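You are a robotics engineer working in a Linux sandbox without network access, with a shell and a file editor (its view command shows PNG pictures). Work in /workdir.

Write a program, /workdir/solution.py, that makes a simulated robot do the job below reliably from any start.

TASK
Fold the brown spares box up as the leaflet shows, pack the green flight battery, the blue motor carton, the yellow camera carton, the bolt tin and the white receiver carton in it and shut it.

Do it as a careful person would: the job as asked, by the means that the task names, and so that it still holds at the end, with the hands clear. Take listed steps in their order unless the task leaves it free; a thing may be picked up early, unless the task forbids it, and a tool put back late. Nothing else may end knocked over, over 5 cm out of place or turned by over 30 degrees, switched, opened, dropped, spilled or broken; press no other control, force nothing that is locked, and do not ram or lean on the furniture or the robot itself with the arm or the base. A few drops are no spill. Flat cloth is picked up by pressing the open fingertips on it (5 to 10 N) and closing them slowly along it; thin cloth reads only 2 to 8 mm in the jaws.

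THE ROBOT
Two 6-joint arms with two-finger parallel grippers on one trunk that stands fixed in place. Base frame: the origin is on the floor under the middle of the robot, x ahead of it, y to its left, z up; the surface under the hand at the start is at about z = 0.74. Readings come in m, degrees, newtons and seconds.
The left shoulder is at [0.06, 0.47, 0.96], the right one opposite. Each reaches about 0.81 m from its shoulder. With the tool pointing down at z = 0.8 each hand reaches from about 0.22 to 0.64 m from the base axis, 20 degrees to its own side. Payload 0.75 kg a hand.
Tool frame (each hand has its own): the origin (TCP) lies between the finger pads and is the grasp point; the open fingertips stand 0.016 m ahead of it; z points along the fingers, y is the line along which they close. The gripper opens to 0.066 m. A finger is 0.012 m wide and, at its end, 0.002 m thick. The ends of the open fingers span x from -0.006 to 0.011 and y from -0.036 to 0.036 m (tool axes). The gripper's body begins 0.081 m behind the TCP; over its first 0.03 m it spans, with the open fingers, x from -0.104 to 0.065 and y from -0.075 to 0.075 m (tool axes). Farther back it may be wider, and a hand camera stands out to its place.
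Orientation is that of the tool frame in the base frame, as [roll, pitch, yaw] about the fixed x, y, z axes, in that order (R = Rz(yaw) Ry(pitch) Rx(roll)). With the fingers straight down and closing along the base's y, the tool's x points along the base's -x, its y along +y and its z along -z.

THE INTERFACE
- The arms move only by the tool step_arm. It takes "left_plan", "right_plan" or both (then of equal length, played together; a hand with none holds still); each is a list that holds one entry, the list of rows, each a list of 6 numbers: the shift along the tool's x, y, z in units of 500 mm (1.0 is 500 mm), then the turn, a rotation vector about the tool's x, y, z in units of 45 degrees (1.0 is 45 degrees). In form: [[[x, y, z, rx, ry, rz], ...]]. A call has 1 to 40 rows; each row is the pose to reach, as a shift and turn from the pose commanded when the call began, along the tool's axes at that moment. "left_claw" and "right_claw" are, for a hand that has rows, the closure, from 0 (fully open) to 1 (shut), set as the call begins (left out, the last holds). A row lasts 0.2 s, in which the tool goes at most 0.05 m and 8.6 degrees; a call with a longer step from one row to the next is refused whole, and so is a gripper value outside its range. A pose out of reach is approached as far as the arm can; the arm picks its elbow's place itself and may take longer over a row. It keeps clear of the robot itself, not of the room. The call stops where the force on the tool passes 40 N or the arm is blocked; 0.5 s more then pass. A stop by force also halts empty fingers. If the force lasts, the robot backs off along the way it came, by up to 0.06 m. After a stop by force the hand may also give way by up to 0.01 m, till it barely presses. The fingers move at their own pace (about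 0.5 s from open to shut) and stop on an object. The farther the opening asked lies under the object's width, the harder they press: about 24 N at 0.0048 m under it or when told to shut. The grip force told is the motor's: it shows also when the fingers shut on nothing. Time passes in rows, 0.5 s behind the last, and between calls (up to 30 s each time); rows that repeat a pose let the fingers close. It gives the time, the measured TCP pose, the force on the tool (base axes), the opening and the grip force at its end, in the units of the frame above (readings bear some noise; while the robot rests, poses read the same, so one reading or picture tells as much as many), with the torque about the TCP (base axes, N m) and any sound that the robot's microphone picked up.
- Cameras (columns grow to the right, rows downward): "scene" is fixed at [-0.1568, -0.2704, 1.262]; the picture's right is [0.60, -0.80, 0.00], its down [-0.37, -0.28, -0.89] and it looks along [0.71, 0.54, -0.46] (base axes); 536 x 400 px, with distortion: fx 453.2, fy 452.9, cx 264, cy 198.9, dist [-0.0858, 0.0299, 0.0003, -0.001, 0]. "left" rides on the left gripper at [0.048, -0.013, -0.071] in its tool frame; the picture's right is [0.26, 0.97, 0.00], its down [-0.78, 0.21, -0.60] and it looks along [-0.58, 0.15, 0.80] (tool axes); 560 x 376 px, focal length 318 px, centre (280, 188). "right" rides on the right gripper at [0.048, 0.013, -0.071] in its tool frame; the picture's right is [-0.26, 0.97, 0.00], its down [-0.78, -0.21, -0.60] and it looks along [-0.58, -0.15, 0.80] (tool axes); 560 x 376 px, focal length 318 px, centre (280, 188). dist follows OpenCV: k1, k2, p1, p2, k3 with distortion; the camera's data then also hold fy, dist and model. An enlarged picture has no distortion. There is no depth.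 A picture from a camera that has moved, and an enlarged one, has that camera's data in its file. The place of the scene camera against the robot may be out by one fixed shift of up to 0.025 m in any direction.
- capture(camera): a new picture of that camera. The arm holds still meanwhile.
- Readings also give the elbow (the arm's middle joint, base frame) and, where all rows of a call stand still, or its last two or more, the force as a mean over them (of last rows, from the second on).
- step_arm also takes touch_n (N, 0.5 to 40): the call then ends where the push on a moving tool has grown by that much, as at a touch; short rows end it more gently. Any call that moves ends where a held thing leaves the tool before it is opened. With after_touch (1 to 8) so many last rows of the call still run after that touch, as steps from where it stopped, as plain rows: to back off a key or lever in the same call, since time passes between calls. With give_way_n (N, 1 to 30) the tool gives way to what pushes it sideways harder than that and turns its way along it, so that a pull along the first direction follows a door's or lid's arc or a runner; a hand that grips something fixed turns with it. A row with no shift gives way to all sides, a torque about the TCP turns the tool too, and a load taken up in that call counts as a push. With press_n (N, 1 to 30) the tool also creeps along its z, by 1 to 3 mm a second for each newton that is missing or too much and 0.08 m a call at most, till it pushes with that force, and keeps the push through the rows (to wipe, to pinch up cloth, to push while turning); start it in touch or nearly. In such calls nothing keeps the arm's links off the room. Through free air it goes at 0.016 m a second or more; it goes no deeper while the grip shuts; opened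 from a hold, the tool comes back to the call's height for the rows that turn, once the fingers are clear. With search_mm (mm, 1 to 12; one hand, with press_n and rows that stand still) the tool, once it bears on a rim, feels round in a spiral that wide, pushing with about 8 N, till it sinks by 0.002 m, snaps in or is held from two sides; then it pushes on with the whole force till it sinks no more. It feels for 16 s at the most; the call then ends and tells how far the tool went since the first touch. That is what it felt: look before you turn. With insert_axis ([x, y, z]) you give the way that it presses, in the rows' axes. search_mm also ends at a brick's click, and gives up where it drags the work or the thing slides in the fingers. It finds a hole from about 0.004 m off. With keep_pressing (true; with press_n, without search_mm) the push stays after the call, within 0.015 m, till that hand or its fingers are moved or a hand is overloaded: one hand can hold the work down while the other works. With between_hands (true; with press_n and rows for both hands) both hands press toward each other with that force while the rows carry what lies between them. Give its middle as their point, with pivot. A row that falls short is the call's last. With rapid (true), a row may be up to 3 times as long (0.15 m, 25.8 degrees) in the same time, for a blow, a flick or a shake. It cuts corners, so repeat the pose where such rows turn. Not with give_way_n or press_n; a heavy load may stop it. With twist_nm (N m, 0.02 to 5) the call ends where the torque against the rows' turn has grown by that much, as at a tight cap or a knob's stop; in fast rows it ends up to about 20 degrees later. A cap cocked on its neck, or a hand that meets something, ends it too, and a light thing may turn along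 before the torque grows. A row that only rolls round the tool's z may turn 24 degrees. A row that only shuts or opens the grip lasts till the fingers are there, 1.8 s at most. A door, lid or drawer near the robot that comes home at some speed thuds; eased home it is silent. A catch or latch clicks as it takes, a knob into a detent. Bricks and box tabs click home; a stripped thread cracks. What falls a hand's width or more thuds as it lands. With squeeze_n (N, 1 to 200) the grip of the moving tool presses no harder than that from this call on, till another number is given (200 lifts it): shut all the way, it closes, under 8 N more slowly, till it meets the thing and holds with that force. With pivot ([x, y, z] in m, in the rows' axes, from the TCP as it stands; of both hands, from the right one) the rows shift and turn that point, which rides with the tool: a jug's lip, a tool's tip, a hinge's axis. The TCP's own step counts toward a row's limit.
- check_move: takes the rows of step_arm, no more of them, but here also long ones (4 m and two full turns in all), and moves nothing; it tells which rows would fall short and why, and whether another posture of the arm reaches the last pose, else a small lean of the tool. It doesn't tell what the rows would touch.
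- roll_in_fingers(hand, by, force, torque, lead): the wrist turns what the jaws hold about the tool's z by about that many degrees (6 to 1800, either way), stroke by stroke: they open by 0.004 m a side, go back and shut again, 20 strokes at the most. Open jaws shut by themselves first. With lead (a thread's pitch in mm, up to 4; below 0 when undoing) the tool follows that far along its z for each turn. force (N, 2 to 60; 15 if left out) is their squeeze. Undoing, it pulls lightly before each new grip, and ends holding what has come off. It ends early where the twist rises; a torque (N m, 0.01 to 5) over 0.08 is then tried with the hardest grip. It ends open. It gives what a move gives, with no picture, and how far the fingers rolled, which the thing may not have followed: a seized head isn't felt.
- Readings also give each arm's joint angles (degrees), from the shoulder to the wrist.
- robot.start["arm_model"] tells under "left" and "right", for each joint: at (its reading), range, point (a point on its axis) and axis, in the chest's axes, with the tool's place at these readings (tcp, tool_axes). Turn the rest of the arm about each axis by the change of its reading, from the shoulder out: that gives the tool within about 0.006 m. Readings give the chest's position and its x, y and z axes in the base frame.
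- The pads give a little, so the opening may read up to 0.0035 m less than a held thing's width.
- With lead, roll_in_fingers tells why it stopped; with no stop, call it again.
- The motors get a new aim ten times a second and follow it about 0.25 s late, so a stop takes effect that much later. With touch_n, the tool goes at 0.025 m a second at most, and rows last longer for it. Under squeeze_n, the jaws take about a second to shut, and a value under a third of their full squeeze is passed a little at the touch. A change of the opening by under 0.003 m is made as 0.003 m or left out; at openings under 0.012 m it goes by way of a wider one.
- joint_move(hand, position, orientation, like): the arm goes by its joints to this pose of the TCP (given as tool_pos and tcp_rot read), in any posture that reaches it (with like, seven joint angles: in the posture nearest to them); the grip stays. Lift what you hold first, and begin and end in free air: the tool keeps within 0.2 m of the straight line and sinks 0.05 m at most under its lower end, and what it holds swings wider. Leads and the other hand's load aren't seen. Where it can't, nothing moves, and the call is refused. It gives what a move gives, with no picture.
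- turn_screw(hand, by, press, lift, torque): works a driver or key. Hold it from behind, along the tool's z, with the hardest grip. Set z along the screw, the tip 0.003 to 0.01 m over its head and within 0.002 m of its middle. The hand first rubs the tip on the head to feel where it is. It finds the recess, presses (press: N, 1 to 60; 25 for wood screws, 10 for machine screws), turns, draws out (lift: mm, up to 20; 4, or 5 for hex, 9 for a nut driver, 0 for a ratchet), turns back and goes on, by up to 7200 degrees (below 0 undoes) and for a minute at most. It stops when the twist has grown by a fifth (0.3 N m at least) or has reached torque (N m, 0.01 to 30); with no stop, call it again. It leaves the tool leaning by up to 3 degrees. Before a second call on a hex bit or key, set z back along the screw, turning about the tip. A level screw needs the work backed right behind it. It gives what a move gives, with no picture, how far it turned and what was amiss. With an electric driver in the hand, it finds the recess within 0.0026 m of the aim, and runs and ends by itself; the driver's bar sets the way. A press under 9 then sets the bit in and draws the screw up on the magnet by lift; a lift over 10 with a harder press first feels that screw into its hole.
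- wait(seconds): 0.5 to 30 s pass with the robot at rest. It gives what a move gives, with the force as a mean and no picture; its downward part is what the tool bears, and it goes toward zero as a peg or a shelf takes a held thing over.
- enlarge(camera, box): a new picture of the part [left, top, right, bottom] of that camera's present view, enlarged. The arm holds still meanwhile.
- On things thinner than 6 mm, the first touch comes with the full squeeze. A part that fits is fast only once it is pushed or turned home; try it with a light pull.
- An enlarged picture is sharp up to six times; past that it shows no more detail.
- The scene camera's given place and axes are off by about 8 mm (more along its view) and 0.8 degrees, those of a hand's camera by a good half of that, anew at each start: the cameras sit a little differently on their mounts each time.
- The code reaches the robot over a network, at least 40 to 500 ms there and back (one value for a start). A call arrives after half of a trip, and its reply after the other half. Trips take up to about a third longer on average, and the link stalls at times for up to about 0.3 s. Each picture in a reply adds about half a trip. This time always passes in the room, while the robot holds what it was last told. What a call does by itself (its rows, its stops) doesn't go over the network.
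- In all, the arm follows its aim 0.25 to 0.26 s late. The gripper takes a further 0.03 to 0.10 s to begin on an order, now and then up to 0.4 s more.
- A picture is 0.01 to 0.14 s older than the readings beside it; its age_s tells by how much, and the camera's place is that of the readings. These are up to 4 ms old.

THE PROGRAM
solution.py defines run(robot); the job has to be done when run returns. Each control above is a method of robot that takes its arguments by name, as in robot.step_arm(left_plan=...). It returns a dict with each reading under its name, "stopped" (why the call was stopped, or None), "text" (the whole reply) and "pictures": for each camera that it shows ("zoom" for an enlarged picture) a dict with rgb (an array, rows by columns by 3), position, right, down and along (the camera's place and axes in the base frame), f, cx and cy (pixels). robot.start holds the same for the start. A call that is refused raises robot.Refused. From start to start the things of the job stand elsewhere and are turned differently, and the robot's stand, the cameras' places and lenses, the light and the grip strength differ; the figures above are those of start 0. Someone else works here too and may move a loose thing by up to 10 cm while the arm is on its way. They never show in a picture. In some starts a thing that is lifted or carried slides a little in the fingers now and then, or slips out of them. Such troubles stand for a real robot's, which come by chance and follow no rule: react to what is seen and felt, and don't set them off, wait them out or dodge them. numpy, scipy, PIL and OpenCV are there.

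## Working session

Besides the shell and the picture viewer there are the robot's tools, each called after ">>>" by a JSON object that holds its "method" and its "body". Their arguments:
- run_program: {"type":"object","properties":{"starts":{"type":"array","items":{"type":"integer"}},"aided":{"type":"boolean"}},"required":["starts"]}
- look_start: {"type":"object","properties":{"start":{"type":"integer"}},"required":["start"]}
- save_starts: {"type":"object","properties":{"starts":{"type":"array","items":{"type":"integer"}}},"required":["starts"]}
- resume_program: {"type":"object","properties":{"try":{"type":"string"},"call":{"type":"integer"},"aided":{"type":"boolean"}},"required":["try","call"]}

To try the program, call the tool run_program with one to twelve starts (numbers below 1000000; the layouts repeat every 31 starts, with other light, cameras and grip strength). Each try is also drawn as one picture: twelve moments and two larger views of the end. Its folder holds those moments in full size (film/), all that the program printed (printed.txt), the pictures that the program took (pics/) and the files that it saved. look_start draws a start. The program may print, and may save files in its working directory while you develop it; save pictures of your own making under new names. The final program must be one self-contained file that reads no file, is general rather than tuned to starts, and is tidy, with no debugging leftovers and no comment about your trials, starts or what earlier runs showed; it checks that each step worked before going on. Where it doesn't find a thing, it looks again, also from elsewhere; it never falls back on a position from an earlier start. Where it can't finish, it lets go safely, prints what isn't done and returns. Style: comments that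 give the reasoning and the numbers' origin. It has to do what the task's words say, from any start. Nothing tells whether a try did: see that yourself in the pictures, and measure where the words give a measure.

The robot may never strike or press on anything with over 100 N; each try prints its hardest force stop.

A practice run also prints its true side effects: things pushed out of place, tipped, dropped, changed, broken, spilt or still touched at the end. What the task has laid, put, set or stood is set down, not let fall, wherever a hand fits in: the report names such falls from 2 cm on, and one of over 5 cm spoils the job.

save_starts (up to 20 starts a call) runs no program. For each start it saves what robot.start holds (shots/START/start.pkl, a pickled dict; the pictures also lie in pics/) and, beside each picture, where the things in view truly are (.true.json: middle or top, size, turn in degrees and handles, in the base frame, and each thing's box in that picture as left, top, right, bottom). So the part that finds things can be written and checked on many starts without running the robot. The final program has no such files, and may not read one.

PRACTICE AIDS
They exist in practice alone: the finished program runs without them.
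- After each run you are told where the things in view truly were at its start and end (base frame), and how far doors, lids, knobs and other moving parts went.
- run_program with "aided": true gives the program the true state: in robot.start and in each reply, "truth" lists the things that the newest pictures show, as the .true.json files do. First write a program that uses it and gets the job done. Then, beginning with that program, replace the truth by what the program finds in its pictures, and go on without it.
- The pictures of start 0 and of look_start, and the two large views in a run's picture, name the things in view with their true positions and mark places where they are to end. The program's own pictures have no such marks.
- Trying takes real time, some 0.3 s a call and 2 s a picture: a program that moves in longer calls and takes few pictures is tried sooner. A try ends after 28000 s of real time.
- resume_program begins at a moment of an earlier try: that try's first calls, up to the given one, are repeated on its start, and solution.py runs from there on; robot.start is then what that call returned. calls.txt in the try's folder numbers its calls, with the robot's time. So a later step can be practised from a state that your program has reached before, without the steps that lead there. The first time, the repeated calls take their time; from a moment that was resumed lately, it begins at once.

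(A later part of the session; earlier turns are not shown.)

>>> {"method": "run_program", "body": {"starts": [105,115,86,88,69,96,81,91,97,62,75,68], "aided": true}}

```text
start 105: the program ran to its end; ended at 1727 s after 920 calls; force stops 0; side effects: none; picture: runs/101_start105/film.png
truly, at the start (base frame, m): brown spares box middle [0.445, 0.226, 0.741], turned 173.0 degrees; green flight battery middle [0.484, -0.247, 0.76], turned -89.0 degrees; brown spares box inside top [0.445, 0.225, 0.743], turned 173.0 degrees; blue motor carton middle [0.355, -0.23, 0.759], turned -88.0 degrees; yellow camera carton middle [0.419, -0.283, 0.759], turned -97.0 degrees; bolt tin middle [0.544, -0.296, 0.756], turned -92.0 degrees; white receiver carton middle [0.591, -0.234, 0.756], turned -98.0 degrees; brown spares box right back ear middle [0.31, 0.125, 0.741], turned to 0.0 degrees (shut 90.0, open 0.0); brown spares box right lid wing middle [0.306, 0.009, 0.741], turned to 0.0 degrees (shut 90.0, open 0.0); brown spares box back wall middle [0.431, 0.11, 0.741], turned to -0.0 degrees (shut 90.0, open 0.0); brown spares box lid middle [0.418, -0.001, 0.741], turned to 0.0 degrees (shut 90.0, open 0.0); brown spares box right side middle [0.324, 0.241, 0.741], turned to 0.0 degrees (shut 90.0, open 0.0); brown spares box lid flap middle [0.405, -0.108, 0.741], turned to 0.0 degrees (shut 90.0, open 0.0); brown spares box left lid wing middle [0.528, -0.018, 0.741], turned to 0.0 degrees (shut 90.0, open 0.0); brown spares box left back ear middle [0.552, 0.096, 0.741], turned to 0.0 degrees (shut 90.0, open 0.0); picking board middle [0.47, -0.259, 0.743], turned -92.0 degrees
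truly, at the end (base frame, m): brown spares box middle [0.417, 0.331, 0.741], turned 172.0 degrees; brown spares box wall top middle [0.429, 0.419, 0.793], turned to 84.1 degrees (shut 90.0, open 0.0); brown spares box lid middle [0.416, 0.324, 0.792], turned to 92.6 degrees (shut 90.0, open 0.0); brown spares box lid flap middle [0.428, 0.411, 0.77], turned to 87.2 degrees (shut 90.0, open 0.0); brown spares box inner wall middle [0.429, 0.415, 0.768], turned to 95.0 degrees (shut 90.0, open 0.0); brown spares box front wall middle [0.43, 0.422, 0.767], turned to 89.5 degrees (shut 90.0, open 0.0); purple antenna middle [0.539, -0.46, 0.773], turned -90.0 degrees; purple antenna middle [0.539, -0.52, 0.773], turned -90.0 degrees; video goggles middle [0.415, -0.49, 0.766], turned -90.0 degrees; brown spares box left lid wing middle [0.508, 0.315, 0.772], turned to 87.9 degrees (shut 90.0, open 0.0); folded orange t-shirt middle [0.443, 0.582, 0.771], turned -89.0 degrees; brown spares box left side middle [0.513, 0.318, 0.767], turned to 89.3 degrees (shut 90.0, open 0.0); brown spares box right lid wing middle [0.325, 0.341, 0.772], turned to 87.9 degrees (shut 90.0, open 0.0); brown spares box right side middle [0.321, 0.345, 0.767], turned to 89.3 degrees (shut 90.0, open 0.0); antenna holder middle [0.539, -0.49, 0.749], turned -90.0 degrees; folded orange t-shirt middle [0.452, 0.587, 0.75], turned -91.0 degrees
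truly, parts that move: brown spares box right back ear turns from 90 (shut) to 0 (open) degrees: 0 at the start, -20.5 to 165.5 on the way, 89.8 at the end; brown spares box right lid wing turns from 90 (shut) to 0 (open) degrees: 0 at the start, -0.1 to 167.8 on the way, 87.9 at the end; brown spares box back wall turns from 90 (shut) to 0 (open) degrees: -0 at the start, -0.3 to 90.5 on the way, 87.7 at the end; brown spares box lid turns from 90 (shut) to 0 (open) degrees: 0 at the start, -1 to 92.6 on the way, 92.6 at the end; brown spares box right side turns from 90 (shut) to 0 (open) degrees: 0 at the start, -0.1 to 146.2 on the way, 89.3 at the end; brown spares box lid flap turns from 90 (shut) to 0 (open) degrees: 0 at the start, -0.1 to 121.3 on the way, 87.2 at the end; brown spares box left lid wing turns from 90 (shut) to 0 (open) degrees: 0 at the start, -0.1 to 165.2 on the way, 87.9 at the end; brown spares box left back ear turns from 90 (shut) to 0 (open) degrees: 0 at the start, -24.8 to 161.2 on the way, 89.8 at the end

start 115: the program ran to its end; ended at 1918 s after 981 calls; force stops 0; side effects: none; picture: runs/101_start115/film.png
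truly, at the start (base frame, m): brown spares box middle [0.469, 0.218, 0.741], turned -175.0 degrees; green flight battery middle [0.491, -0.273, 0.76], turned -80.0 degrees; brown spares box inside top [0.469, 0.216, 0.743], turned -175.0 degrees; blue motor carton middle [0.361, -0.277, 0.759], turned -79.0 degrees; yellow camera carton middle [0.432, -0.319, 0.759], turned -88.0 degrees; bolt tin middle [0.558, -0.312, 0.756], turned -83.0 degrees; white receiver carton middle [0.594, -0.243, 0.756], turned -89.0 degrees; brown spares box right back ear middle [0.357, 0.092, 0.741], turned to 0.0 degrees (shut 90.0, open 0.0); brown spares box right side middle [0.347, 0.208, 0.741], turned to 0.0 degrees (shut 90.0, open 0.0); brown spares box right lid wing middle [0.376, -0.023, 0.741], turned to 0.0 degrees (shut 90.0, open 0.0); brown spares box back wall middle [0.478, 0.101, 0.741], turned to -0.0 degrees (shut 90.0, open 0.0); brown spares box lid middle [0.487, -0.011, 0.741], turned to 0.0 degrees (shut 90.0, open 0.0); picking board middle [0.479, -0.287, 0.743], turned -83.0 degrees; brown spares box lid flap middle [0.496, -0.118, 0.741], turned to 0.0 degrees (shut 90.0, open 0.0); brown spares box right front ear middle [0.338, 0.325, 0.741], turned to -0.0 degrees (shut 90.0, open 0.0); video goggles middle [0.415, -0.49, 0.766], turned -90.0 degrees
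truly, at the end (base frame, m): brown spares box middle [0.407, 0.332, 0.741], turned 174.0 degrees; brown spares box wall top middle [0.416, 0.42, 0.793], turned to 83.4 degrees (shut 90.0, open 0.0); brown spares box lid middle [0.406, 0.325, 0.792], turned to 92.9 degrees (shut 90.0, open 0.0); purple antenna middle [0.539, -0.46, 0.773], turned -90.0 degrees; brown spares box inner wall middle [0.416, 0.416, 0.768], turned to 95.8 degrees (shut 90.0, open 0.0); brown spares box front wall middle [0.416, 0.423, 0.767], turned to 89.5 degrees (shut 90.0, open 0.0); purple antenna middle [0.539, -0.52, 0.773], turned -90.0 degrees; video goggles middle [0.415, -0.49, 0.766], turned -90.0 degrees; brown spares box right front ear middle [0.349, 0.427, 0.767], turned to 89.6 degrees (shut 90.0, open 0.0); brown spares box left lid wing middle [0.498, 0.318, 0.772], turned to 88.0 degrees (shut 90.0, open 0.0); brown spares box left side middle [0.503, 0.322, 0.767], turned to 89.3 degrees (shut 90.0, open 0.0); folded orange t-shirt middle [0.443, 0.582, 0.771], turned -89.0 degrees; brown spares box right lid wing middle [0.314, 0.337, 0.772], turned to 87.9 degrees (shut 90.0, open 0.0); antenna holder middle [0.539, -0.49, 0.749], turned -90.0 degrees; brown spares box right side middle [0.31, 0.342, 0.767], turned to 89.3 degrees (shut 90.0, open 0.0); folded orange t-shirt middle [0.452, 0.587, 0.75], turned -91.0 degrees
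truly, parts that move: brown spares box right back ear turns from 90 (shut) to 0 (open) degrees: 0 at the start, -19.5 to 162.8 on the way, 89.6 at the end; brown spares box right side turns from 90 (shut) to 0 (open) degrees: 0 at the start, -0.1 to 145.8 on the way, 89.3 at the end; brown spares box right lid wing turns from 90 (shut) to 0 (open) degrees: 0 at the start, -0.1 to 166.8 on the way, 87.9 at the end; brown spares box back wall turns from 90 (shut) to 0 (open) degrees: -0 at the start, -0.2 to 90.5 on the way, 87.6 at the end; brown spares box lid turns from 90 (shut) to 0 (open) degrees: 0 at the start, -1.2 to 92.9 on the way, 92.9 at the end; brown spares box lid flap turns from 90 (shut) to 0 (open) degrees: 0 at the start, -0.1 to 127.1 on the way, 86.8 at the end; brown spares box right front ear turns from 90 (shut) to 0 (open) degrees: -0 at the start, -19.4 to 131.4 on the way, 89.6 at the end; brown spares box inner wall turns from 90 (shut) to 0 (open) degrees: -0 at the start, -0 to 108.5 on the way, 95.8 at the end

start 86: the program ran to its end; ended at 1861 s after 886 calls; force stops 0; side effects: none; picture: runs/101_start86/film.png
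truly, at the start (base frame, m): brown spares box middle [0.415, 0.201, 0.741], turned 169.0 degrees; green flight battery middle [0.404, -0.264, 0.76], turned 88.0 degrees; brown spares box inside top [0.415, 0.199, 0.743], turned 169.0 degrees; blue motor carton middle [0.533, -0.286, 0.759], turned 89.0 degrees; yellow camera carton middle [0.471, -0.231, 0.759], turned 80.0 degrees; bolt tin middle [0.346, -0.213, 0.756], turned 85.0 degrees; white receiver carton middle [0.297, -0.273, 0.756], turned 79.0 degrees; brown spares box back wall middle [0.393, 0.085, 0.741], turned to -0.0 degrees (shut 90.0, open 0.0); brown spares box lid middle [0.373, -0.025, 0.741], turned to 0.0 degrees (shut 90.0, open 0.0); picking board middle [0.419, -0.253, 0.743], turned 85.0 degrees; brown spares box right back ear middle [0.274, 0.108, 0.741], turned to 0.0 degrees (shut 90.0, open 0.0); brown spares box right lid wing middle [0.262, -0.007, 0.741], turned to 0.0 degrees (shut 90.0, open 0.0); brown spares box left lid wing middle [0.482, -0.048, 0.741], turned to 0.0 degrees (shut 90.0, open 0.0); brown spares box left back ear middle [0.513, 0.064, 0.741], turned to 0.0 degrees (shut 90.0, open 0.0); brown spares box lid flap middle [0.353, -0.13, 0.741], turned to 0.0 degrees (shut 90.0, open 0.0); brown spares box right side middle [0.295, 0.223, 0.741], turned to 0.0 degrees (shut 90.0, open 0.0)
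truly, at the end (base frame, m): brown spares box middle [0.42, 0.332, 0.741], turned 173.0 degrees; brown spares box wall top middle [0.431, 0.42, 0.793], turned to 82.3 degrees (shut 90.0, open 0.0); brown spares box lid middle [0.419, 0.325, 0.792], turned to 92.6 degrees (shut 90.0, open 0.0); purple antenna middle [0.539, -0.46, 0.773], turned -90.0 degrees; brown spares box inner wall middle [0.43, 0.416, 0.768], turned to 96.8 degrees (shut 90.0, open 0.0); brown spares box front wall middle [0.431, 0.423, 0.767], turned to 89.5 degrees (shut 90.0, open 0.0); purple antenna middle [0.539, -0.52, 0.773], turned -90.0 degrees; brown spares box right front ear middle [0.363, 0.428, 0.767], turned to 89.6 degrees (shut 90.0, open 0.0); video goggles middle [0.414, -0.49, 0.766], turned -90.0 degrees; brown spares box left lid wing middle [0.51, 0.318, 0.772], turned to 92.6 degrees (shut 90.0, open 0.0); folded orange t-shirt middle [0.444, 0.582, 0.771], turned -89.0 degrees; brown spares box left side middle [0.516, 0.321, 0.767], turned to 89.3 degrees (shut 90.0, open 0.0); brown spares box right lid wing middle [0.328, 0.339, 0.772], turned to 87.9 degrees (shut 90.0, open 0.0); brown spares box right side middle [0.324, 0.344, 0.767], turned to 89.3 degrees (shut 90.0, open 0.0); antenna holder middle [0.539, -0.49, 0.749], turned -90.0 degrees; folded orange t-shirt middle [0.452, 0.587, 0.75], turned -91.0 degrees
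truly, parts that move: brown spares box back wall turns from 90 (shut) to 0 (open) degrees: -0 at the start, -0.3 to 90.5 on the way, 87.6 at the end; brown spares box lid turns from 90 (shut) to 0 (open) degrees: 0 at the start, -1 to 92.6 on the way, 92.6 at the end; brown spares box right back ear turns from 90 (shut) to 0 (open) degrees: 0 at the start, -21 to 166.4 on the way, 89.6 at the end; brown spares box right lid wing turns from 90 (shut) to 0 (open) degrees: 0 at the start, -0.1 to 166 on the way, 87.9 at the end; brown spares box left lid wing turns from 90 (shut) to 0 (open) degrees: 0 at the start, -0.1 to 170.4 on the way, 92.6 at the end; brown spares box left back ear turns from 90 (shut) to 0 (open) degrees: 0 at the start, -26.9 to 164.7 on the way, 89.6 at the end; brown spares box lid flap turns from 90 (shut) to 0 (open) degrees: 0 at the start, -0.1 to 126.3 on the way, 87.1 at the end; brown spares box right side turns from 90 (shut) to 0 (open) degrees: 0 at the start, -0.1 to 146.8 on the way, 89.3 at the end

start 88: the program ran to its end; ended at 1805 s after 976 calls; force stops 1, the hardest at 44 N; side effects: none; picture: runs/101_start88/film.png
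truly, at the start (base frame, m): brown spares box middle [0.469, 0.143, 0.741], turned 178.0 degrees; green flight battery middle [0.482, -0.302, 0.76], turned -91.0 degrees; brown spares box inside top [0.469, 0.141, 0.743], turned 178.0 degrees; blue motor carton middle [0.353, -0.281, 0.759], turned -90.0 degrees; yellow camera carton middle [0.415, -0.336, 0.759], turned -99.0 degrees; bolt tin middle [0.541, -0.352, 0.756], turned -94.0 degrees; white receiver carton middle [0.589, -0.291, 0.756], turned -100.0 degrees; picking board middle [0.467, -0.313, 0.743], turned -94.0 degrees; purple antenna middle [0.539, -0.46, 0.773], turned -90.0 degrees; video goggles middle [0.414, -0.49, 0.766], turned -90.0 degrees; purple antenna middle [0.539, -0.52, 0.773], turned -90.0 degrees; antenna holder middle [0.539, -0.49, 0.749], turned -90.0 degrees; brown spares box lid flap middle [0.458, -0.194, 0.741], turned to 0.0 degrees (shut 90.0, open 0.0); brown spares box right back ear middle [0.344, 0.03, 0.741], turned to 0.0 degrees (shut 90.0, open 0.0); brown spares box right lid wing middle [0.35, -0.086, 0.741], turned to 0.0 degrees (shut 90.0, open 0.0); brown spares box right side middle [0.347, 0.147, 0.741], turned to 0.0 degrees (shut 90.0, open 0.0)
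truly, at the end (base frame, m): brown spares box middle [0.398, 0.319, 0.741], turned 172.0 degrees; brown spares box wall top middle [0.41, 0.407, 0.793], turned to 83.4 degrees (shut 90.0, open 0.0); brown spares box lid middle [0.397, 0.312, 0.792], turned to 92.6 degrees (shut 90.0, open 0.0); brown spares box lid flap middle [0.409, 0.399, 0.771], turned to 87.1 degrees (shut 90.0, open 0.0); purple antenna middle [0.539, -0.46, 0.773], turned -90.0 degrees; brown spares box inner wall middle [0.409, 0.403, 0.768], turned to 95.7 degrees (shut 90.0, open 0.0); brown spares box front wall middle [0.41, 0.41, 0.767], turned to 89.5 degrees (shut 90.0, open 0.0); purple antenna middle [0.539, -0.52, 0.773], turned -90.0 degrees; video goggles middle [0.414, -0.49, 0.766], turned -90.0 degrees; brown spares box right front ear middle [0.343, 0.416, 0.767], turned to 89.6 degrees (shut 90.0, open 0.0); brown spares box left lid wing middle [0.489, 0.303, 0.772], turned to 88.3 degrees (shut 90.0, open 0.0); brown spares box left side middle [0.494, 0.306, 0.767], turned to 89.3 degrees (shut 90.0, open 0.0); folded orange t-shirt middle [0.444, 0.582, 0.771], turned -89.0 degrees; brown spares box right lid wing middle [0.305, 0.328, 0.772], turned to 87.9 degrees (shut 90.0, open 0.0); antenna holder middle [0.539, -0.49, 0.749], turned -90.0 degrees; brown spares box right side middle [0.302, 0.332, 0.767], turned to 89.3 degrees (shut 90.0, open 0.0)
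truly, parts that move: brown spares box lid flap turns from 90 (shut) to 0 (open) degrees: 0 at the start, -0.1 to 119.9 on the way, 87.1 at the end; brown spares box right back ear turns from 90 (shut) to 0 (open) degrees: 0 at the start, -17.7 to 163.3 on the way, 89.6 at the end; brown spares box right lid wing turns from 90 (shut) to 0 (open) degrees: 0 at the start, -0.1 to 168.9 on the way, 87.9 at the end; brown spares box right side turns from 90 (shut) to 0 (open) degrees: 0 at the start, -0.1 to 145 on the way, 89.3 at the end; brown spares box lid turns from 90 (shut) to 0 (open) degrees: 0 at the start, -1 to 92.6 on the way, 92.6 at the end; brown spares box left lid wing turns from 90 (shut) to 0 (open) degrees: 0 at the start, -0.1 to 167.7 on the way, 88.3 at the end; brown spares box inner wall turns from 90 (shut) to 0 (open) degrees: -0 at the start, -0 to 106 on the way, 95.7 at the end; brown spares box wall top turns from 90 (shut) to 0 (open) degrees: -0 at the start, -0.1 to 113.2 on the way, 83.4 at the end

start 69: the program ran to its end; ended at 340 s after 154 calls; force stops 0; side effects: none; picture: runs/101_start69/film.png
truly, at the start (base frame, m): brown spares box middle [0.414, 0.15, 0.741], turned -22.0 degrees; green flight battery middle [0.473, -0.217, 0.76], turned -81.0 degrees; brown spares box inside top [0.415, 0.152, 0.743], turned -22.0 degrees; blue motor carton middle [0.343, -0.219, 0.759], turned -80.0 degrees; yellow camera carton middle [0.413, -0.262, 0.759], turned -89.0 degrees; bolt tin middle [0.539, -0.257, 0.756], turned -84.0 degrees; white receiver carton middle [0.577, -0.189, 0.756], turned -90.0 degrees; brown spares box left front ear middle [0.257, 0.088, 0.741], turned to -0.0 degrees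 (shut 90.0, open 0.0); brown spares box wall top middle [0.359, 0.015, 0.741], turned to -0.0 degrees (shut 90.0, open 0.0); brown spares box front wall middle [0.37, 0.042, 0.741], turned to -0.0 degrees (shut 90.0, open 0.0); brown spares box inner wall middle [0.348, -0.011, 0.741], turned to -0.0 degrees (shut 90.0, open 0.0); picking board middle [0.46, -0.231, 0.743], turned -84.0 degrees; brown spares box left side middle [0.301, 0.196, 0.741], turned to 0.0 degrees (shut 90.0, open 0.0); video goggles middle [0.415, -0.44, 0.766], turned -90.0 degrees; brown spares box right front ear middle [0.483, -0.005, 0.741], turned to -0.0 degrees (shut 90.0, open 0.0); purple antenna middle [0.539, -0.41, 0.773], turned -90.0 degrees
truly, at the end (base frame, m): brown spares box middle [0.414, 0.15, 0.741], turned -22.0 degrees; green flight battery middle [0.473, -0.217, 0.76], turned -81.0 degrees; brown spares box inside top [0.415, 0.152, 0.743], turned -22.0 degrees; blue motor carton middle [0.343, -0.219, 0.759], turned -80.0 degrees; yellow camera carton middle [0.413, -0.262, 0.759], turned -89.0 degrees; bolt tin middle [0.539, -0.257, 0.756], turned -84.0 degrees; white receiver carton middle [0.577, -0.189, 0.756], turned -90.0 degrees; purple antenna middle [0.539, -0.41, 0.773], turned -90.0 degrees; purple antenna middle [0.539, -0.47, 0.773], turned -90.0 degrees; video goggles middle [0.415, -0.44, 0.766], turned -90.0 degrees; brown spares box left lid wing middle [0.399, 0.408, 0.741], turned to 0.0 degrees (shut 90.0, open 0.0); brown spares box lid middle [0.501, 0.362, 0.741], turned to 0.0 degrees (shut 90.0, open 0.0); antenna holder middle [0.539, -0.44, 0.749], turned -90.0 degrees; brown spares box lid flap middle [0.542, 0.462, 0.741], turned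 to 0.0 degrees (shut 90.0, open 0.0); folded orange t-shirt middle [0.443, 0.632, 0.771], turned -89.0 degrees; brown spares box left back ear middle [0.346, 0.304, 0.741], turned to 0.0 degrees (shut 90.0, open 0.0)
truly, parts that move: brown spares box left front ear turns from 90 (shut) to 0 (open) degrees: -0 at the start, -0 to -0 on the way, -0 at the end; brown spares box wall top turns from 90 (shut) to 0 (open) degrees: -0 at the start, -0 to -0 on the way, -0 at the end; brown spares box front wall turns from 90 (shut) to 0 (open) degrees: -0 at the start, -0 to -0 on the way, -0 at the end; brown spares box inner wall turns from 90 (shut) to 0 (open) degrees: -0 at the start, -0 to -0 on the way, -0 at the end; brown spares box left side turns from 90 (shut) to 0 (open) degrees: 0 at the start, 0 to 0 on the way, 0 at the end; brown spares box right front ear turns from 90 (shut) to 0 (open) degrees: -0 at the start, -0 to -0 on the way, -0 at the end; brown spares box left lid wing turns from 90 (shut) to 0 (open) degrees: 0 at the start, 0 to 0 on the way, 0 at the end; brown spares box lid turns from 90 (shut) to 0 (open) degrees: 0 at the start, 0 to 0 on the way, 0 at the end

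start 96: the program ran to its end; ended at 1652 s after 898 calls; force stops 0; side effects: none; picture: runs/101_start96/film.png
truly, at the start (base frame, m): brown spares box middle [0.49, 0.248, 0.741], turned 178.0 degrees; green flight battery middle [0.527, -0.215, 0.76], turned -75.0 degrees; brown spares box inside top [0.49, 0.246, 0.743], turned 178.0 degrees; blue motor carton middle [0.397, -0.23, 0.759], turned -74.0 degrees; yellow camera carton middle [0.472, -0.266, 0.759], turned -83.0 degrees; bolt tin middle [0.597, -0.248, 0.756], turned -78.0 degrees; white receiver carton middle [0.627, -0.177, 0.756], turned -84.0 degrees; picking board middle [0.516, -0.23, 0.743], turned -78.0 degrees; video goggles middle [0.464, -0.44, 0.766], turned -90.0 degrees; purple antenna middle [0.589, -0.41, 0.773], turned -90.0 degrees; brown spares box right back ear middle [0.365, 0.135, 0.741], turned to 0.0 degrees (shut 90.0, open 0.0); brown spares box right lid wing middle [0.371, 0.019, 0.741], turned to 0.0 degrees (shut 90.0, open 0.0); brown spares box lid flap middle [0.48, -0.089, 0.741], turned to 0.0 degrees (shut 90.0, open 0.0); brown spares box back wall middle [0.486, 0.131, 0.741], turned to -0.0 degrees (shut 90.0, open 0.0); antenna holder middle [0.589, -0.44, 0.749], turned -90.0 degrees; brown spares box right side middle [0.368, 0.252, 0.741], turned to 0.0 degrees (shut 90.0, open 0.0)
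truly, at the end (base frame, m): brown spares box middle [0.416, 0.374, 0.741], turned 173.0 degrees; brown spares box wall top middle [0.428, 0.462, 0.793], turned to 83.0 degrees (shut 90.0, open 0.0); brown spares box lid middle [0.416, 0.367, 0.792], turned to 92.7 degrees (shut 90.0, open 0.0); brown spares box inner wall middle [0.427, 0.459, 0.768], turned to 96.2 degrees (shut 90.0, open 0.0); brown spares box front wall middle [0.428, 0.466, 0.767], turned to 89.5 degrees (shut 90.0, open 0.0); video goggles middle [0.464, -0.44, 0.766], turned -90.0 degrees; brown spares box left lid wing middle [0.508, 0.359, 0.772], turned to 87.9 degrees (shut 90.0, open 0.0); brown spares box left side middle [0.512, 0.362, 0.767], turned to 89.3 degrees (shut 90.0, open 0.0); purple antenna middle [0.589, -0.41, 0.773], turned -90.0 degrees; purple antenna middle [0.589, -0.47, 0.773], turned -90.0 degrees; brown spares box right lid wing middle [0.324, 0.382, 0.772], turned to 87.9 degrees (shut 90.0, open 0.0); brown spares box right side middle [0.32, 0.387, 0.767], turned to 89.3 degrees (shut 90.0, open 0.0); brown spares box back wall middle [0.405, 0.283, 0.767], turned to 87.6 degrees (shut 90.0, open 0.0); brown spares box right back ear middle [0.337, 0.296, 0.767], turned to 89.6 degrees (shut 90.0, open 0.0); antenna holder middle [0.589, -0.44, 0.749], turned -90.0 degrees; folded orange t-shirt middle [0.494, 0.632, 0.771], turned -89.0 degrees
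truly, parts that move: brown spares box right back ear turns from 90 (shut) to 0 (open) degrees: 0 at the start, -9.9 to 166 on the way, 89.6 at the end; brown spares box right lid wing turns from 90 (shut) to 0 (open) degrees: 0 at the start, -0.4 to 165.3 on the way, 87.9 at the end; brown spares box lid flap turns from 90 (shut) to 0 (open) degrees: 0 at the start, -0.1 to 125.4 on the way, 87 at the end; brown spares box back wall turns from 90 (shut) to 0 (open) degrees: -0 at the start, -0.2 to 90.5 on the way, 87.6 at the end; brown spares box right side turns from 90 (shut) to 0 (open) degrees: 0 at the start, -0.1 to 142.2 on the way, 89.3 at the end; brown spares box lid turns from 90 (shut) to 0 (open) degrees: 0 at the start, -1.3 to 92.7 on the way, 92.7 at the end; brown spares box inner wall turns from 90 (shut) to 0 (open) degrees: -0 at the start, -0 to 109.3 on the way, 96.2 at the end; brown spares box wall top turns from 90 (shut) to 0 (open) degrees: -0 at the start, -0.1 to 111 on the way, 83 at the end

start 81: the program ran to its end; ended at 1645 s after 888 calls; force stops 1, the hardest at 40 N; side effects: none; picture: runs/101_start81/film.png
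truly, at the start (base frame, m): brown spares box middle [0.429, 0.194, 0.741], turned 171.0 degrees; green flight battery middle [0.523, -0.244, 0.76], turned -94.0 degrees; brown spares box inside top [0.429, 0.193, 0.743], turned 171.0 degrees; blue motor carton middle [0.395, -0.218, 0.759], turned -93.0 degrees; yellow camera carton middle [0.454, -0.275, 0.759], turned -102.0 degrees; bolt tin middle [0.579, -0.298, 0.756], turned -97.0 degrees; white receiver carton middle [0.63, -0.239, 0.756], turned -103.0 degrees; brown spares box right back ear middle [0.291, 0.097, 0.741], turned to 0.0 degrees (shut 90.0, open 0.0); brown spares box back wall middle [0.412, 0.078, 0.741], turned to -0.0 degrees (shut 90.0, open 0.0); video goggles middle [0.464, -0.44, 0.766], turned -90.0 degrees; brown spares box right lid wing middle [0.284, -0.019, 0.741], turned to 0.0 degrees (shut 90.0, open 0.0); brown spares box lid middle [0.395, -0.032, 0.741], turned to 0.0 degrees (shut 90.0, open 0.0); brown spares box right side middle [0.309, 0.213, 0.741], turned to -0.0 degrees (shut 90.0, open 0.0); picking board middle [0.507, -0.255, 0.743], turned -97.0 degrees; brown spares box lid flap middle [0.379, -0.138, 0.741], turned to 0.0 degrees (shut 90.0, open 0.0); brown spares box left back ear middle [0.532, 0.061, 0.741], turned to 0.0 degrees (shut 90.0, open 0.0)
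truly, at the end (base frame, m): brown spares box middle [0.399, 0.376, 0.741], turned 174.0 degrees; brown spares box wall top middle [0.409, 0.464, 0.793], turned to 81.1 degrees (shut 90.0, open 0.0); brown spares box lid middle [0.398, 0.369, 0.792], turned to 92.6 degrees (shut 90.0, open 0.0); video goggles middle [0.464, -0.44, 0.766], turned -90.0 degrees; brown spares box inner wall middle [0.408, 0.461, 0.768], turned to 98.0 degrees (shut 90.0, open 0.0); brown spares box front wall middle [0.409, 0.468, 0.767], turned to 89.5 degrees (shut 90.0, open 0.0); brown spares box left lid wing middle [0.49, 0.362, 0.772], turned to 88.7 degrees (shut 90.0, open 0.0); brown spares box left side middle [0.495, 0.365, 0.767], turned to 89.3 degrees (shut 90.0, open 0.0); purple antenna middle [0.589, -0.41, 0.773], turned -90.0 degrees; purple antenna middle [0.589, -0.47, 0.773], turned -90.0 degrees; brown spares box right lid wing middle [0.306, 0.383, 0.772], turned to 87.9 degrees (shut 90.0, open 0.0); brown spares box right side middle [0.303, 0.387, 0.767], turned to 89.3 degrees (shut 90.0, open 0.0); brown spares box back wall middle [0.389, 0.284, 0.767], turned to 87.5 degrees (shut 90.0, open 0.0); antenna holder middle [0.589, -0.44, 0.749], turned -90.0 degrees; brown spares box right back ear middle [0.321, 0.296, 0.767], turned to 89.6 degrees (shut 90.0, open 0.0); folded orange t-shirt middle [0.494, 0.632, 0.771], turned -89.0 degrees
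truly, parts that move: brown spares box right back ear turns from 90 (shut) to 0 (open) degrees: 0 at the start, -21.5 to 162 on the way, 89.6 at the end; brown spares box back wall turns from 90 (shut) to 0 (open) degrees: -0 at the start, -0.1 to 90.5 on the way, 87.5 at the end; brown spares box right lid wing turns from 90 (shut) to 0 (open) degrees: 0 at the start, -2.8 to 167.5 on the way, 87.9 at the end; brown spares box lid turns from 90 (shut) to 0 (open) degrees: 0 at the start, -1.8 to 92.6 on the way, 92.6 at the end; brown spares box right side turns from 90 (shut) to 0 (open) degrees: -0 at the start, -0.1 to 146.7 on the way, 89.3 at the end; brown spares box lid flap turns from 90 (shut) to 0 (open) degrees: 0 at the start, -0.1 to 128.8 on the way, 87.1 at the end; brown spares box left back ear turns from 90 (shut) to 0 (open) degrees: 0 at the start, -22.3 to 165.7 on the way, 89.6 at the end; brown spares box left lid wing turns from 90 (shut) to 0 (open) degrees: 0 at the start, -0.1 to 168 on the way, 88.7 at the end

start 91: the program ran to its end; ended at 1602 s after 868 calls; force stops 0; side effects: none; picture: runs/101_start91/film.png
truly, at the start (base frame, m): brown spares box middle [0.513, 0.369, 0.741], turned 174.0 degrees; green flight battery middle [0.47, -0.066, 0.76], turned -77.0 degrees; blue motor carton middle [0.339, -0.077, 0.759], turned -76.0 degrees; yellow camera carton middle [0.413, -0.115, 0.759], turned -85.0 degrees; bolt tin middle [0.539, -0.101, 0.756], turned -80.0 degrees; white receiver carton middle [0.571, -0.03, 0.756], turned -86.0 degrees; brown spares box right lid wing middle [0.376, 0.151, 0.741], turned to 0.0 degrees (shut 90.0, open 0.0); brown spares box right back ear middle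 [0.379, 0.267, 0.741], turned to 0.0 degrees (shut 90.0, open 0.0); brown spares box lid middle [0.487, 0.141, 0.741], turned to 0.0 degrees (shut 90.0, open 0.0); brown spares box back wall middle [0.5, 0.253, 0.741], turned to -0.0 degrees (shut 90.0, open 0.0); brown spares box lid flap middle [0.475, 0.035, 0.741], turned to 0.0 degrees (shut 90.0, open 0.0); brown spares box right side middle [0.392, 0.383, 0.741], turned to 0.0 degrees (shut 90.0, open 0.0); black tray middle [0.439, -0.518, 0.757], turned -90.0 degrees; brown spares box left lid wing middle [0.598, 0.126, 0.741], turned to 0.0 degrees (shut 90.0, open 0.0); brown spares box left back ear middle [0.621, 0.24, 0.741], turned to 0.0 degrees (shut 90.0, open 0.0); picking board middle [0.458, -0.08, 0.743], turned -80.0 degrees
truly, at the end (base frame, m): brown spares box middle [0.422, 0.392, 0.741], turned 175.0 degrees; brown spares box wall top middle [0.43, 0.48, 0.793], turned to 82.2 degrees (shut 90.0, open 0.0); brown spares box lid middle [0.422, 0.385, 0.793], turned to 92.4 degrees (shut 90.0, open 0.0); brown spares box inner wall middle [0.43, 0.476, 0.768], turned to 97.0 degrees (shut 90.0, open 0.0); brown spares box front wall middle [0.431, 0.483, 0.767], turned to 89.5 degrees (shut 90.0, open 0.0); brown spares box left side middle [0.519, 0.383, 0.767], turned to 89.2 degrees (shut 90.0, open 0.0); brown spares box right lid wing middle [0.33, 0.396, 0.773], turned to 87.8 degrees (shut 90.0, open 0.0); brown spares box right side middle [0.326, 0.401, 0.767], turned to 89.2 degrees (shut 90.0, open 0.0); purple antenna middle [0.539, -0.32, 0.773], turned -90.0 degrees; brown spares box back wall middle [0.414, 0.299, 0.767], turned to 87.5 degrees (shut 90.0, open 0.0);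 black tray middle [0.439, -0.518, 0.757], turned -90.0 degrees; brown spares box right back ear middle [0.346, 0.31, 0.767], turned to 89.6 degrees (shut 90.0, open 0.0); video goggles middle [0.414, -0.29, 0.766], turned -90.0 degrees; purple antenna middle [0.539, -0.26, 0.773], turned -90.0 degrees; antenna holder middle [0.539, -0.29, 0.749], turned -90.0 degrees
truly, parts that move: brown spares box right lid wing turns from 90 (shut) to 0 (open) degrees: 0 at the start, -0.1 to 167.8 on the way, 87.8 at the end; brown spares box right back ear turns from 90 (shut) to 0 (open) degrees: 0 at the start, -24.5 to 162.6 on the way, 89.6 at the end; brown spares box lid turns from 90 (shut) to 0 (open) degrees: 0 at the start, -2.2 to 92.4 on the way, 92.4 at the end; brown spares box back wall turns from 90 (shut) to 0 (open) degrees: -0 at the start, -1 to 90.5 on the way, 87.5 at the end; brown spares box lid flap turns from 90 (shut) to 0 (open) degrees: 0 at the start, -0.1 to 120.4 on the way, 87.3 at the end; brown spares box right side turns from 90 (shut) to 0 (open) degrees: 0 at the start, -0.1 to 147.6 on the way, 89.2 at the end; brown spares box left lid wing turns from 90 (shut) to 0 (open) degrees: 0 at the start, -0.1 to 168.2 on the way, 87.8 at the end; brown spares box left back ear turns from 90 (shut) to 0 (open) degrees: 0 at the start, -29.6 to 164 on the way, 89.6 at the end

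start 97: the program ran to its end; ended at 1844 s after 865 calls; force stops 0; side effects: none; picture: runs/101_start97/film.png
truly, at the start (base frame, m): brown spares box middle [0.433, 0.399, 0.741], turned -173.0 degrees; green flight battery middle [0.486, -0.074, 0.76], turned -91.0 degrees; brown spares box inside top [0.433, 0.397, 0.743], turned -173.0 degrees; blue motor carton middle [0.357, -0.052, 0.759], turned -90.0 degrees; yellow camera carton middle [0.419, -0.107, 0.759], turned -99.0 degrees; bolt tin middle [0.544, -0.125, 0.756], turned -94.0 degrees; white receiver carton middle [0.593, -0.064, 0.756], turned -100.0 degrees; brown spares box back wall middle [0.448, 0.282, 0.741], turned to -0.0 degrees (shut 90.0, open 0.0); brown spares box right back ear middle [0.327, 0.267, 0.741], turned to 0.0 degrees (shut 90.0, open 0.0); brown spares box right side middle [0.312, 0.383, 0.741], turned to 0.0 degrees (shut 90.0, open 0.0); brown spares box lid middle [0.462, 0.171, 0.741], turned to 0.0 degrees (shut 90.0, open 0.0); brown spares box right lid wing middle [0.351, 0.154, 0.741], turned to 0.0 degrees (shut 90.0, open 0.0); brown spares box left back ear middle [0.569, 0.298, 0.741], turned to 0.0 degrees (shut 90.0, open 0.0); picking board middle [0.471, -0.085, 0.743], turned -94.0 degrees; brown spares box left side middle [0.554, 0.414, 0.741], turned to 0.0 degrees (shut 90.0, open 0.0); brown spares box front wall middle [0.418, 0.515, 0.741], turned to -0.0 degrees (shut 90.0, open 0.0)
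truly, at the end (base frame, m): brown spares box middle [0.419, 0.402, 0.741], turned 177.0 degrees; brown spares box lid middle [0.419, 0.394, 0.792], turned to 92.5 degrees (shut 90.0, open 0.0); brown spares box wall top middle [0.423, 0.49, 0.793], turned to 83.1 degrees (shut 90.0, open 0.0); brown spares box inner wall middle [0.423, 0.486, 0.768], turned to 96.0 degrees (shut 90.0, open 0.0); brown spares box left lid wing middle [0.511, 0.394, 0.772], turned to 89.7 degrees (shut 90.0, open 0.0); brown spares box front wall middle [0.423, 0.493, 0.767], turned to 89.5 degrees (shut 90.0, open 0.0); brown spares box left side middle [0.516, 0.397, 0.767], turned to 89.3 degrees (shut 90.0, open 0.0); brown spares box right front ear middle [0.356, 0.493, 0.767], turned to 89.6 degrees (shut 90.0, open 0.0); brown spares box right lid wing middle [0.327, 0.402, 0.772], turned to 89.1 degrees (shut 90.0, open 0.0); purple antenna middle [0.539, -0.32, 0.773], turned -90.0 degrees; brown spares box right side middle [0.323, 0.406, 0.767], turned to 89.3 degrees (shut 90.0, open 0.0); brown spares box back wall middle [0.415, 0.309, 0.767], turned to 87.5 degrees (shut 90.0, open 0.0); black tray middle [0.439, -0.518, 0.757], turned -90.0 degrees; brown spares box right back ear middle [0.347, 0.316, 0.767], turned to 89.6 degrees (shut 90.0, open 0.0); video goggles middle [0.415, -0.29, 0.766], turned -90.0 degrees; purple antenna middle [0.539, -0.26, 0.773], turned -90.0 degrees
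truly, parts that move: brown spares box back wall turns from 90 (shut) to 0 (open) degrees: -0 at the start, -0.6 to 90.5 on the way, 87.5 at the end; brown spares box right back ear turns from 90 (shut) to 0 (open) degrees: 0 at the start, -21.2 to 162.9 on the way, 89.6 at the end; brown spares box right side turns from 90 (shut) to 0 (open) degrees: 0 at the start, -0.1 to 146.7 on the way, 89.3 at the end; brown spares box lid turns from 90 (shut) to 0 (open) degrees: 0 at the start, -1 to 92.5 on the way, 92.5 at the end; brown spares box right lid wing turns from 90 (shut) to 0 (open) degrees: 0 at the start, -0.1 to 168.6 on the way, 89.1 at the end; brown spares box left back ear turns from 90 (shut) to 0 (open) degrees: 0 at the start, -27.8 to 165.7 on the way, 89.6 at the end; brown spares box left side turns from 90 (shut) to 0 (open) degrees: 0 at the start, -0.1 to 149.1 on the way, 89.3 at the end; brown spares box front wall turns from 90 (shut) to 0 (open) degrees: -0 at the start, -0.2 to 92.1 on the way, 89.5 at the end

start 62: the program ran to its end; ended at 1840 s after 953 calls; force stops 1, the hardest at 42 N; side effects: none; picture: runs/101_start62/film.png
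truly, at the start (base frame, m): brown spares box middle [0.466, 0.405, 0.741], turned 174.0 degrees; green flight battery middle [0.514, -0.094, 0.76], turned -82.0 degrees; brown spares box inside top [0.466, 0.404, 0.743], turned 174.0 degrees; blue motor carton middle [0.384, -0.093, 0.759], turned -81.0 degrees; yellow camera carton middle [0.454, -0.137, 0.759], turned -90.0 degrees; bolt tin middle [0.58, -0.135, 0.756], turned -85.0 degrees; white receiver carton middle [0.618, -0.067, 0.756], turned -91.0 degrees; brown spares box back wall middle [0.454, 0.289, 0.741], turned to -0.0 degrees (shut 90.0, open 0.0); brown spares box lid middle [0.443, 0.177, 0.741], turned to 0.0 degrees (shut 90.0, open 0.0); brown spares box right back ear middle [0.333, 0.302, 0.741], turned to 0.0 degrees (shut 90.0, open 0.0); brown spares box right lid wing middle [0.331, 0.186, 0.741], turned to 0.0 degrees (shut 90.0, open 0.0); brown spares box left back ear middle [0.576, 0.277, 0.741], turned to 0.0 degrees (shut 90.0, open 0.0); brown spares box left lid wing middle [0.554, 0.162, 0.741], turned to 0.0 degrees (shut 90.0, open 0.0); brown spares box right side middle [0.345, 0.418, 0.741], turned to 0.0 degrees (shut 90.0, open 0.0); brown spares box lid flap middle [0.432, 0.07, 0.741], turned to 0.0 degrees (shut 90.0, open 0.0); brown spares box left side middle [0.588, 0.393, 0.741], turned to 0.0 degrees (shut 90.0, open 0.0)
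truly, at the end (base frame, m): brown spares box middle [0.423, 0.398, 0.741], turned 176.0 degrees; brown spares box wall top middle [0.429, 0.486, 0.793], turned to 83.0 degrees (shut 90.0, open 0.0); brown spares box lid middle [0.422, 0.391, 0.792], turned to 92.7 degrees (shut 90.0, open 0.0); brown spares box inner wall middle [0.429, 0.483, 0.768], turned to 96.2 degrees (shut 90.0, open 0.0); brown spares box front wall middle [0.43, 0.49, 0.767], turned to 89.5 degrees (shut 90.0, open 0.0); brown spares box left lid wing middle [0.515, 0.388, 0.772], turned to 89.0 degrees (shut 90.0, open 0.0); brown spares box left side middle [0.52, 0.391, 0.767], turned to 89.3 degrees (shut 90.0, open 0.0); brown spares box right lid wing middle [0.33, 0.401, 0.772], turned to 87.9 degrees (shut 90.0, open 0.0); brown spares box right side middle [0.326, 0.405, 0.767], turned to 89.3 degrees (shut 90.0, open 0.0); brown spares box back wall middle [0.416, 0.306, 0.767], turned to 87.5 degrees (shut 90.0, open 0.0); black tray middle [0.489, -0.518, 0.757], turned -90.0 degrees; brown spares box right back ear middle [0.349, 0.315, 0.767], turned to 89.6 degrees (shut 90.0, open 0.0); video goggles middle [0.464, -0.29, 0.766], turned -90.0 degrees; purple antenna middle [0.589, -0.32, 0.773], turned -90.0 degrees; purple antenna middle [0.589, -0.26, 0.773], turned -90.0 degrees; antenna holder middle [0.589, -0.29, 0.749], turned -90.0 degrees
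truly, parts that move: brown spares box back wall turns from 90 (shut) to 0 (open) degrees: -0 at the start, -0.4 to 90.6 on the way, 87.5 at the end; brown spares box lid turns from 90 (shut) to 0 (open) degrees: 0 at the start, -1 to 92.7 on the way, 92.7 at the end; brown spares box right back ear turns from 90 (shut) to 0 (open) degrees: 0 at the start, -24.5 to 164.5 on the way, 89.6 at the end; brown spares box right lid wing turns from 90 (shut) to 0 (open) degrees: 0 at the start, -3.6 to 168.5 on the way, 87.9 at the end; brown spares box left back ear turns from 90 (shut) to 0 (open) degrees: 0 at the start, -29.4 to 169.4 on the way, 89.6 at the end; brown spares box left lid wing turns from 90 (shut) to 0 (open) degrees: 0 at the start, -0.1 to 169.1 on the way, 89 at the end; brown spares box right side turns from 90 (shut) to 0 (open) degrees: 0 at the start, -0.1 to 147.8 on the way, 89.3 at the end; brown spares box lid flap turns from 90 (shut) to 0 (open) degrees: 0 at the start, -0.1 to 124.3 on the way, 87 at the end

start 75: the program ran to its end; ended at 1846 s after 860 calls; force stops 0; side effects: none; picture: runs/101_start75/film.png
truly, at the start (base frame, m): brown spares box middle [0.512, 0.321, 0.741], turned 156.0 degrees; green flight battery middle [0.456, -0.187, 0.76], turned 92.0 degrees; brown spares box inside top [0.511, 0.32, 0.743], turned 156.0 degrees; blue motor carton middle [0.586, -0.201, 0.759], turned 93.0 degrees; yellow camera carton middle [0.52, -0.15, 0.759], turned 84.0 degrees; bolt tin middle [0.395, -0.14, 0.756], turned 89.0 degrees; white receiver carton middle [0.349, -0.203, 0.756], turned 83.0 degrees; black tray middle [0.489, -0.618, 0.757], turned -90.0 degrees; brown spares box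 right lid wing middle [0.315, 0.154, 0.741], turned to 0.0 degrees (shut 90.0, open 0.0); brown spares box right back ear middle [0.353, 0.264, 0.741], turned to 0.0 degrees (shut 90.0, open 0.0); brown spares box lid middle [0.419, 0.112, 0.741], turned to 0.0 degrees (shut 90.0, open 0.0); brown spares box lid flap middle [0.375, 0.013, 0.741], turned to 0.0 degrees (shut 90.0, open 0.0); brown spares box back wall middle [0.464, 0.214, 0.741], turned to -0.0 degrees (shut 90.0, open 0.0); brown spares box left lid wing middle [0.52, 0.063, 0.741], turned to 0.0 degrees (shut 90.0, open 0.0); brown spares box right side middle [0.4, 0.371, 0.741], turned to 0.0 degrees (shut 90.0, open 0.0); brown spares box left back ear middle [0.576, 0.165, 0.741], turned to 0.0 degrees (shut 90.0, open 0.0)
truly, at the end (base frame, m): brown spares box middle [0.424, 0.396, 0.741], turned 175.0 degrees; brown spares box wall top middle [0.431, 0.484, 0.793], turned to 81.6 degrees (shut 90.0, open 0.0); brown spares box lid middle [0.423, 0.389, 0.792], turned to 92.7 degrees (shut 90.0, open 0.0); brown spares box inner wall middle [0.43, 0.48, 0.768], turned to 97.5 degrees (shut 90.0, open 0.0); brown spares box front wall middle [0.431, 0.487, 0.767], turned to 89.5 degrees (shut 90.0, open 0.0); video goggles middle [0.464, -0.39, 0.766], turned -90.0 degrees; brown spares box left side middle [0.52, 0.388, 0.767], turned to 89.3 degrees (shut 90.0, open 0.0); brown spares box right front ear middle [0.363, 0.489, 0.767], turned to 89.6 degrees (shut 90.0, open 0.0); brown spares box right lid wing middle [0.331, 0.399, 0.772], turned to 88.9 degrees (shut 90.0, open 0.0); purple antenna middle [0.589, -0.42, 0.773], turned -90.0 degrees; brown spares box right side middle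 [0.327, 0.403, 0.767], turned to 89.3 degrees (shut 90.0, open 0.0); purple antenna middle [0.589, -0.36, 0.773], turned -90.0 degrees; brown spares box back wall middle [0.416, 0.303, 0.767], turned to 87.6 degrees (shut 90.0, open 0.0); brown spares box right back ear middle [0.349, 0.313, 0.767], turned to 89.6 degrees (shut 90.0, open 0.0); antenna holder middle [0.589, -0.39, 0.749], turned -90.0 degrees; black tray middle [0.489, -0.618, 0.757], turned -90.0 degrees
truly, parts that move: brown spares box right lid wing turns from 90 (shut) to 0 (open) degrees: 0 at the start, -2.8 to 167.4 on the way, 88.9 at the end; brown spares box right back ear turns from 90 (shut) to 0 (open) degrees: 0 at the start, -22.4 to 158.9 on the way, 89.6 at the end; brown spares box lid turns from 90 (shut) to 0 (open) degrees: 0 at the start, -2 to 92.7 on the way, 92.7 at the end; brown spares box lid flap turns from 90 (shut) to 0 (open) degrees: 0 at the start, -0.1 to 126.1 on the way, 87 at the end; brown spares box back wall turns from 90 (shut) to 0 (open) degrees: -0 at the start, -0.4 to 90.5 on the way, 87.6 at the end; brown spares box left lid wing turns from 90 (shut) to 0 (open) degrees: 0 at the start, -0.1 to 165.7 on the way, 87.9 at the end; brown spares box right side turns from 90 (shut) to 0 (open) degrees: 0 at the start, -0.1 to 146.9 on the way, 89.3 at the end; brown spares box left back ear turns from 90 (shut) to 0 (open) degrees: 0 at the start, -27.8 to 167.2 on the way, 89.6 at the end

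start 68: the program ran to its end; ended at 1728 s after 922 calls; force stops 0; side effects: none; picture: runs/101_start68/film.png
truly, at the start (base frame, m): brown spares box middle [0.454, 0.377, 0.741], turned 167.0 degrees; green flight battery middle [0.484, -0.095, 0.76], turned -89.0 degrees; brown spares box inside top [0.454, 0.375, 0.743], turned 167.0 degrees; yellow camera carton middle [0.419, -0.132, 0.759], turned -97.0 degrees; bolt tin middle [0.544, -0.144, 0.756], turned -92.0 degrees; white receiver carton middle [0.59, -0.081, 0.756], turned -98.0 degrees; black tray middle [0.439, -0.518, 0.757], turned -90.0 degrees; brown spares box right back ear middle [0.309, 0.291, 0.741], turned to 0.0 degrees (shut 90.0, open 0.0); brown spares box back wall middle [0.428, 0.263, 0.741], turned to -0.0 degrees (shut 90.0, open 0.0); brown spares box right lid wing middle [0.293, 0.176, 0.741], turned to 0.0 degrees (shut 90.0, open 0.0); brown spares box lid middle [0.402, 0.154, 0.741], turned to 0.0 degrees (shut 90.0, open 0.0); brown spares box right side middle [0.335, 0.405, 0.741], turned to 0.0 degrees (shut 90.0, open 0.0); brown spares box lid flap middle [0.378, 0.049, 0.741], turned to 0.0 degrees (shut 90.0, open 0.0); brown spares box left back ear middle [0.547, 0.236, 0.741], turned to 0.0 degrees (shut 90.0, open 0.0); brown spares box left lid wing middle [0.511, 0.125, 0.741], turned to 0.0 degrees (shut 90.0, open 0.0); brown spares box left side middle [0.573, 0.349, 0.741], turned to 0.0 degrees (shut 90.0, open 0.0)
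truly, at the end (base frame, m): brown spares box middle [0.424, 0.402, 0.741], turned 175.0 degrees; bolt tin middle [0.372, 0.442, 0.753], turned -5.0 degrees; brown spares box wall top middle [0.431, 0.491, 0.793], turned to 82.9 degrees (shut 90.0, open 0.0); brown spares box lid middle [0.423, 0.395, 0.792], turned to 92.7 degrees (shut 90.0, open 0.0); brown spares box lid flap middle [0.43, 0.482, 0.771], turned to 87.0 degrees (shut 90.0, open 0.0); brown spares box inner wall middle [0.431, 0.487, 0.768], turned to 96.2 degrees (shut 90.0, open 0.0); brown spares box front wall middle [0.431, 0.494, 0.767], turned to 89.5 degrees (shut 90.0, open 0.0); brown spares box left lid wing middle [0.516, 0.391, 0.772], turned to 88.3 degrees (shut 90.0, open 0.0); brown spares box left side middle [0.52, 0.394, 0.767], turned to 89.3 degrees (shut 90.0, open 0.0); brown spares box right front ear middle [0.364, 0.496, 0.767], turned to 89.6 degrees (shut 90.0, open 0.0); brown spares box right lid wing middle [0.331, 0.406, 0.772], turned to 87.9 degrees (shut 90.0, open 0.0); brown spares box right side middle [0.327, 0.41, 0.767], turned to 89.3 degrees (shut 90.0, open 0.0); purple antenna middle [0.539, -0.32, 0.773], turned -90.0 degrees; brown spares box back wall middle [0.416, 0.31, 0.767], turned to 87.5 degrees (shut 90.0, open 0.0); black tray middle [0.439, -0.518, 0.757], turned -90.0 degrees; video goggles middle [0.414, -0.29, 0.766], turned -90.0 degrees
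truly, parts that move: brown spares box right back ear turns from 90 (shut) to 0 (open) degrees: 0 at the start, -20.7 to 164.9 on the way, 89.6 at the end; brown spares box back wall turns from 90 (shut) to 0 (open) degrees: -0 at the start, -0.3 to 90.5 on the way, 87.5 at the end; brown spares box right lid wing turns from 90 (shut) to 0 (open) degrees: 0 at the start, -0.1 to 167.3 on the way, 87.9 at the end; brown spares box lid turns from 90 (shut) to 0 (open) degrees: 0 at the start, -2.9 to 92.7 on the way, 92.7 at the end; brown spares box right side turns from 90 (shut) to 0 (open) degrees: 0 at the start, -0.1 to 146.7 on the way, 89.3 at the end; brown spares box lid flap turns from 90 (shut) to 0 (open) degrees: 0 at the start, -0.1 to 125.5 on the way, 87 at the end; brown spares box left back ear turns from 90 (shut) to 0 (open) degrees: 0 at the start, -25.4 to 164.3 on the way, 89.6 at the end; brown spares box left lid wing turns from 90 (shut) to 0 (open) degrees: 0 at the start, -0.1 to 167.9 on the way, 88.3 at the end
```

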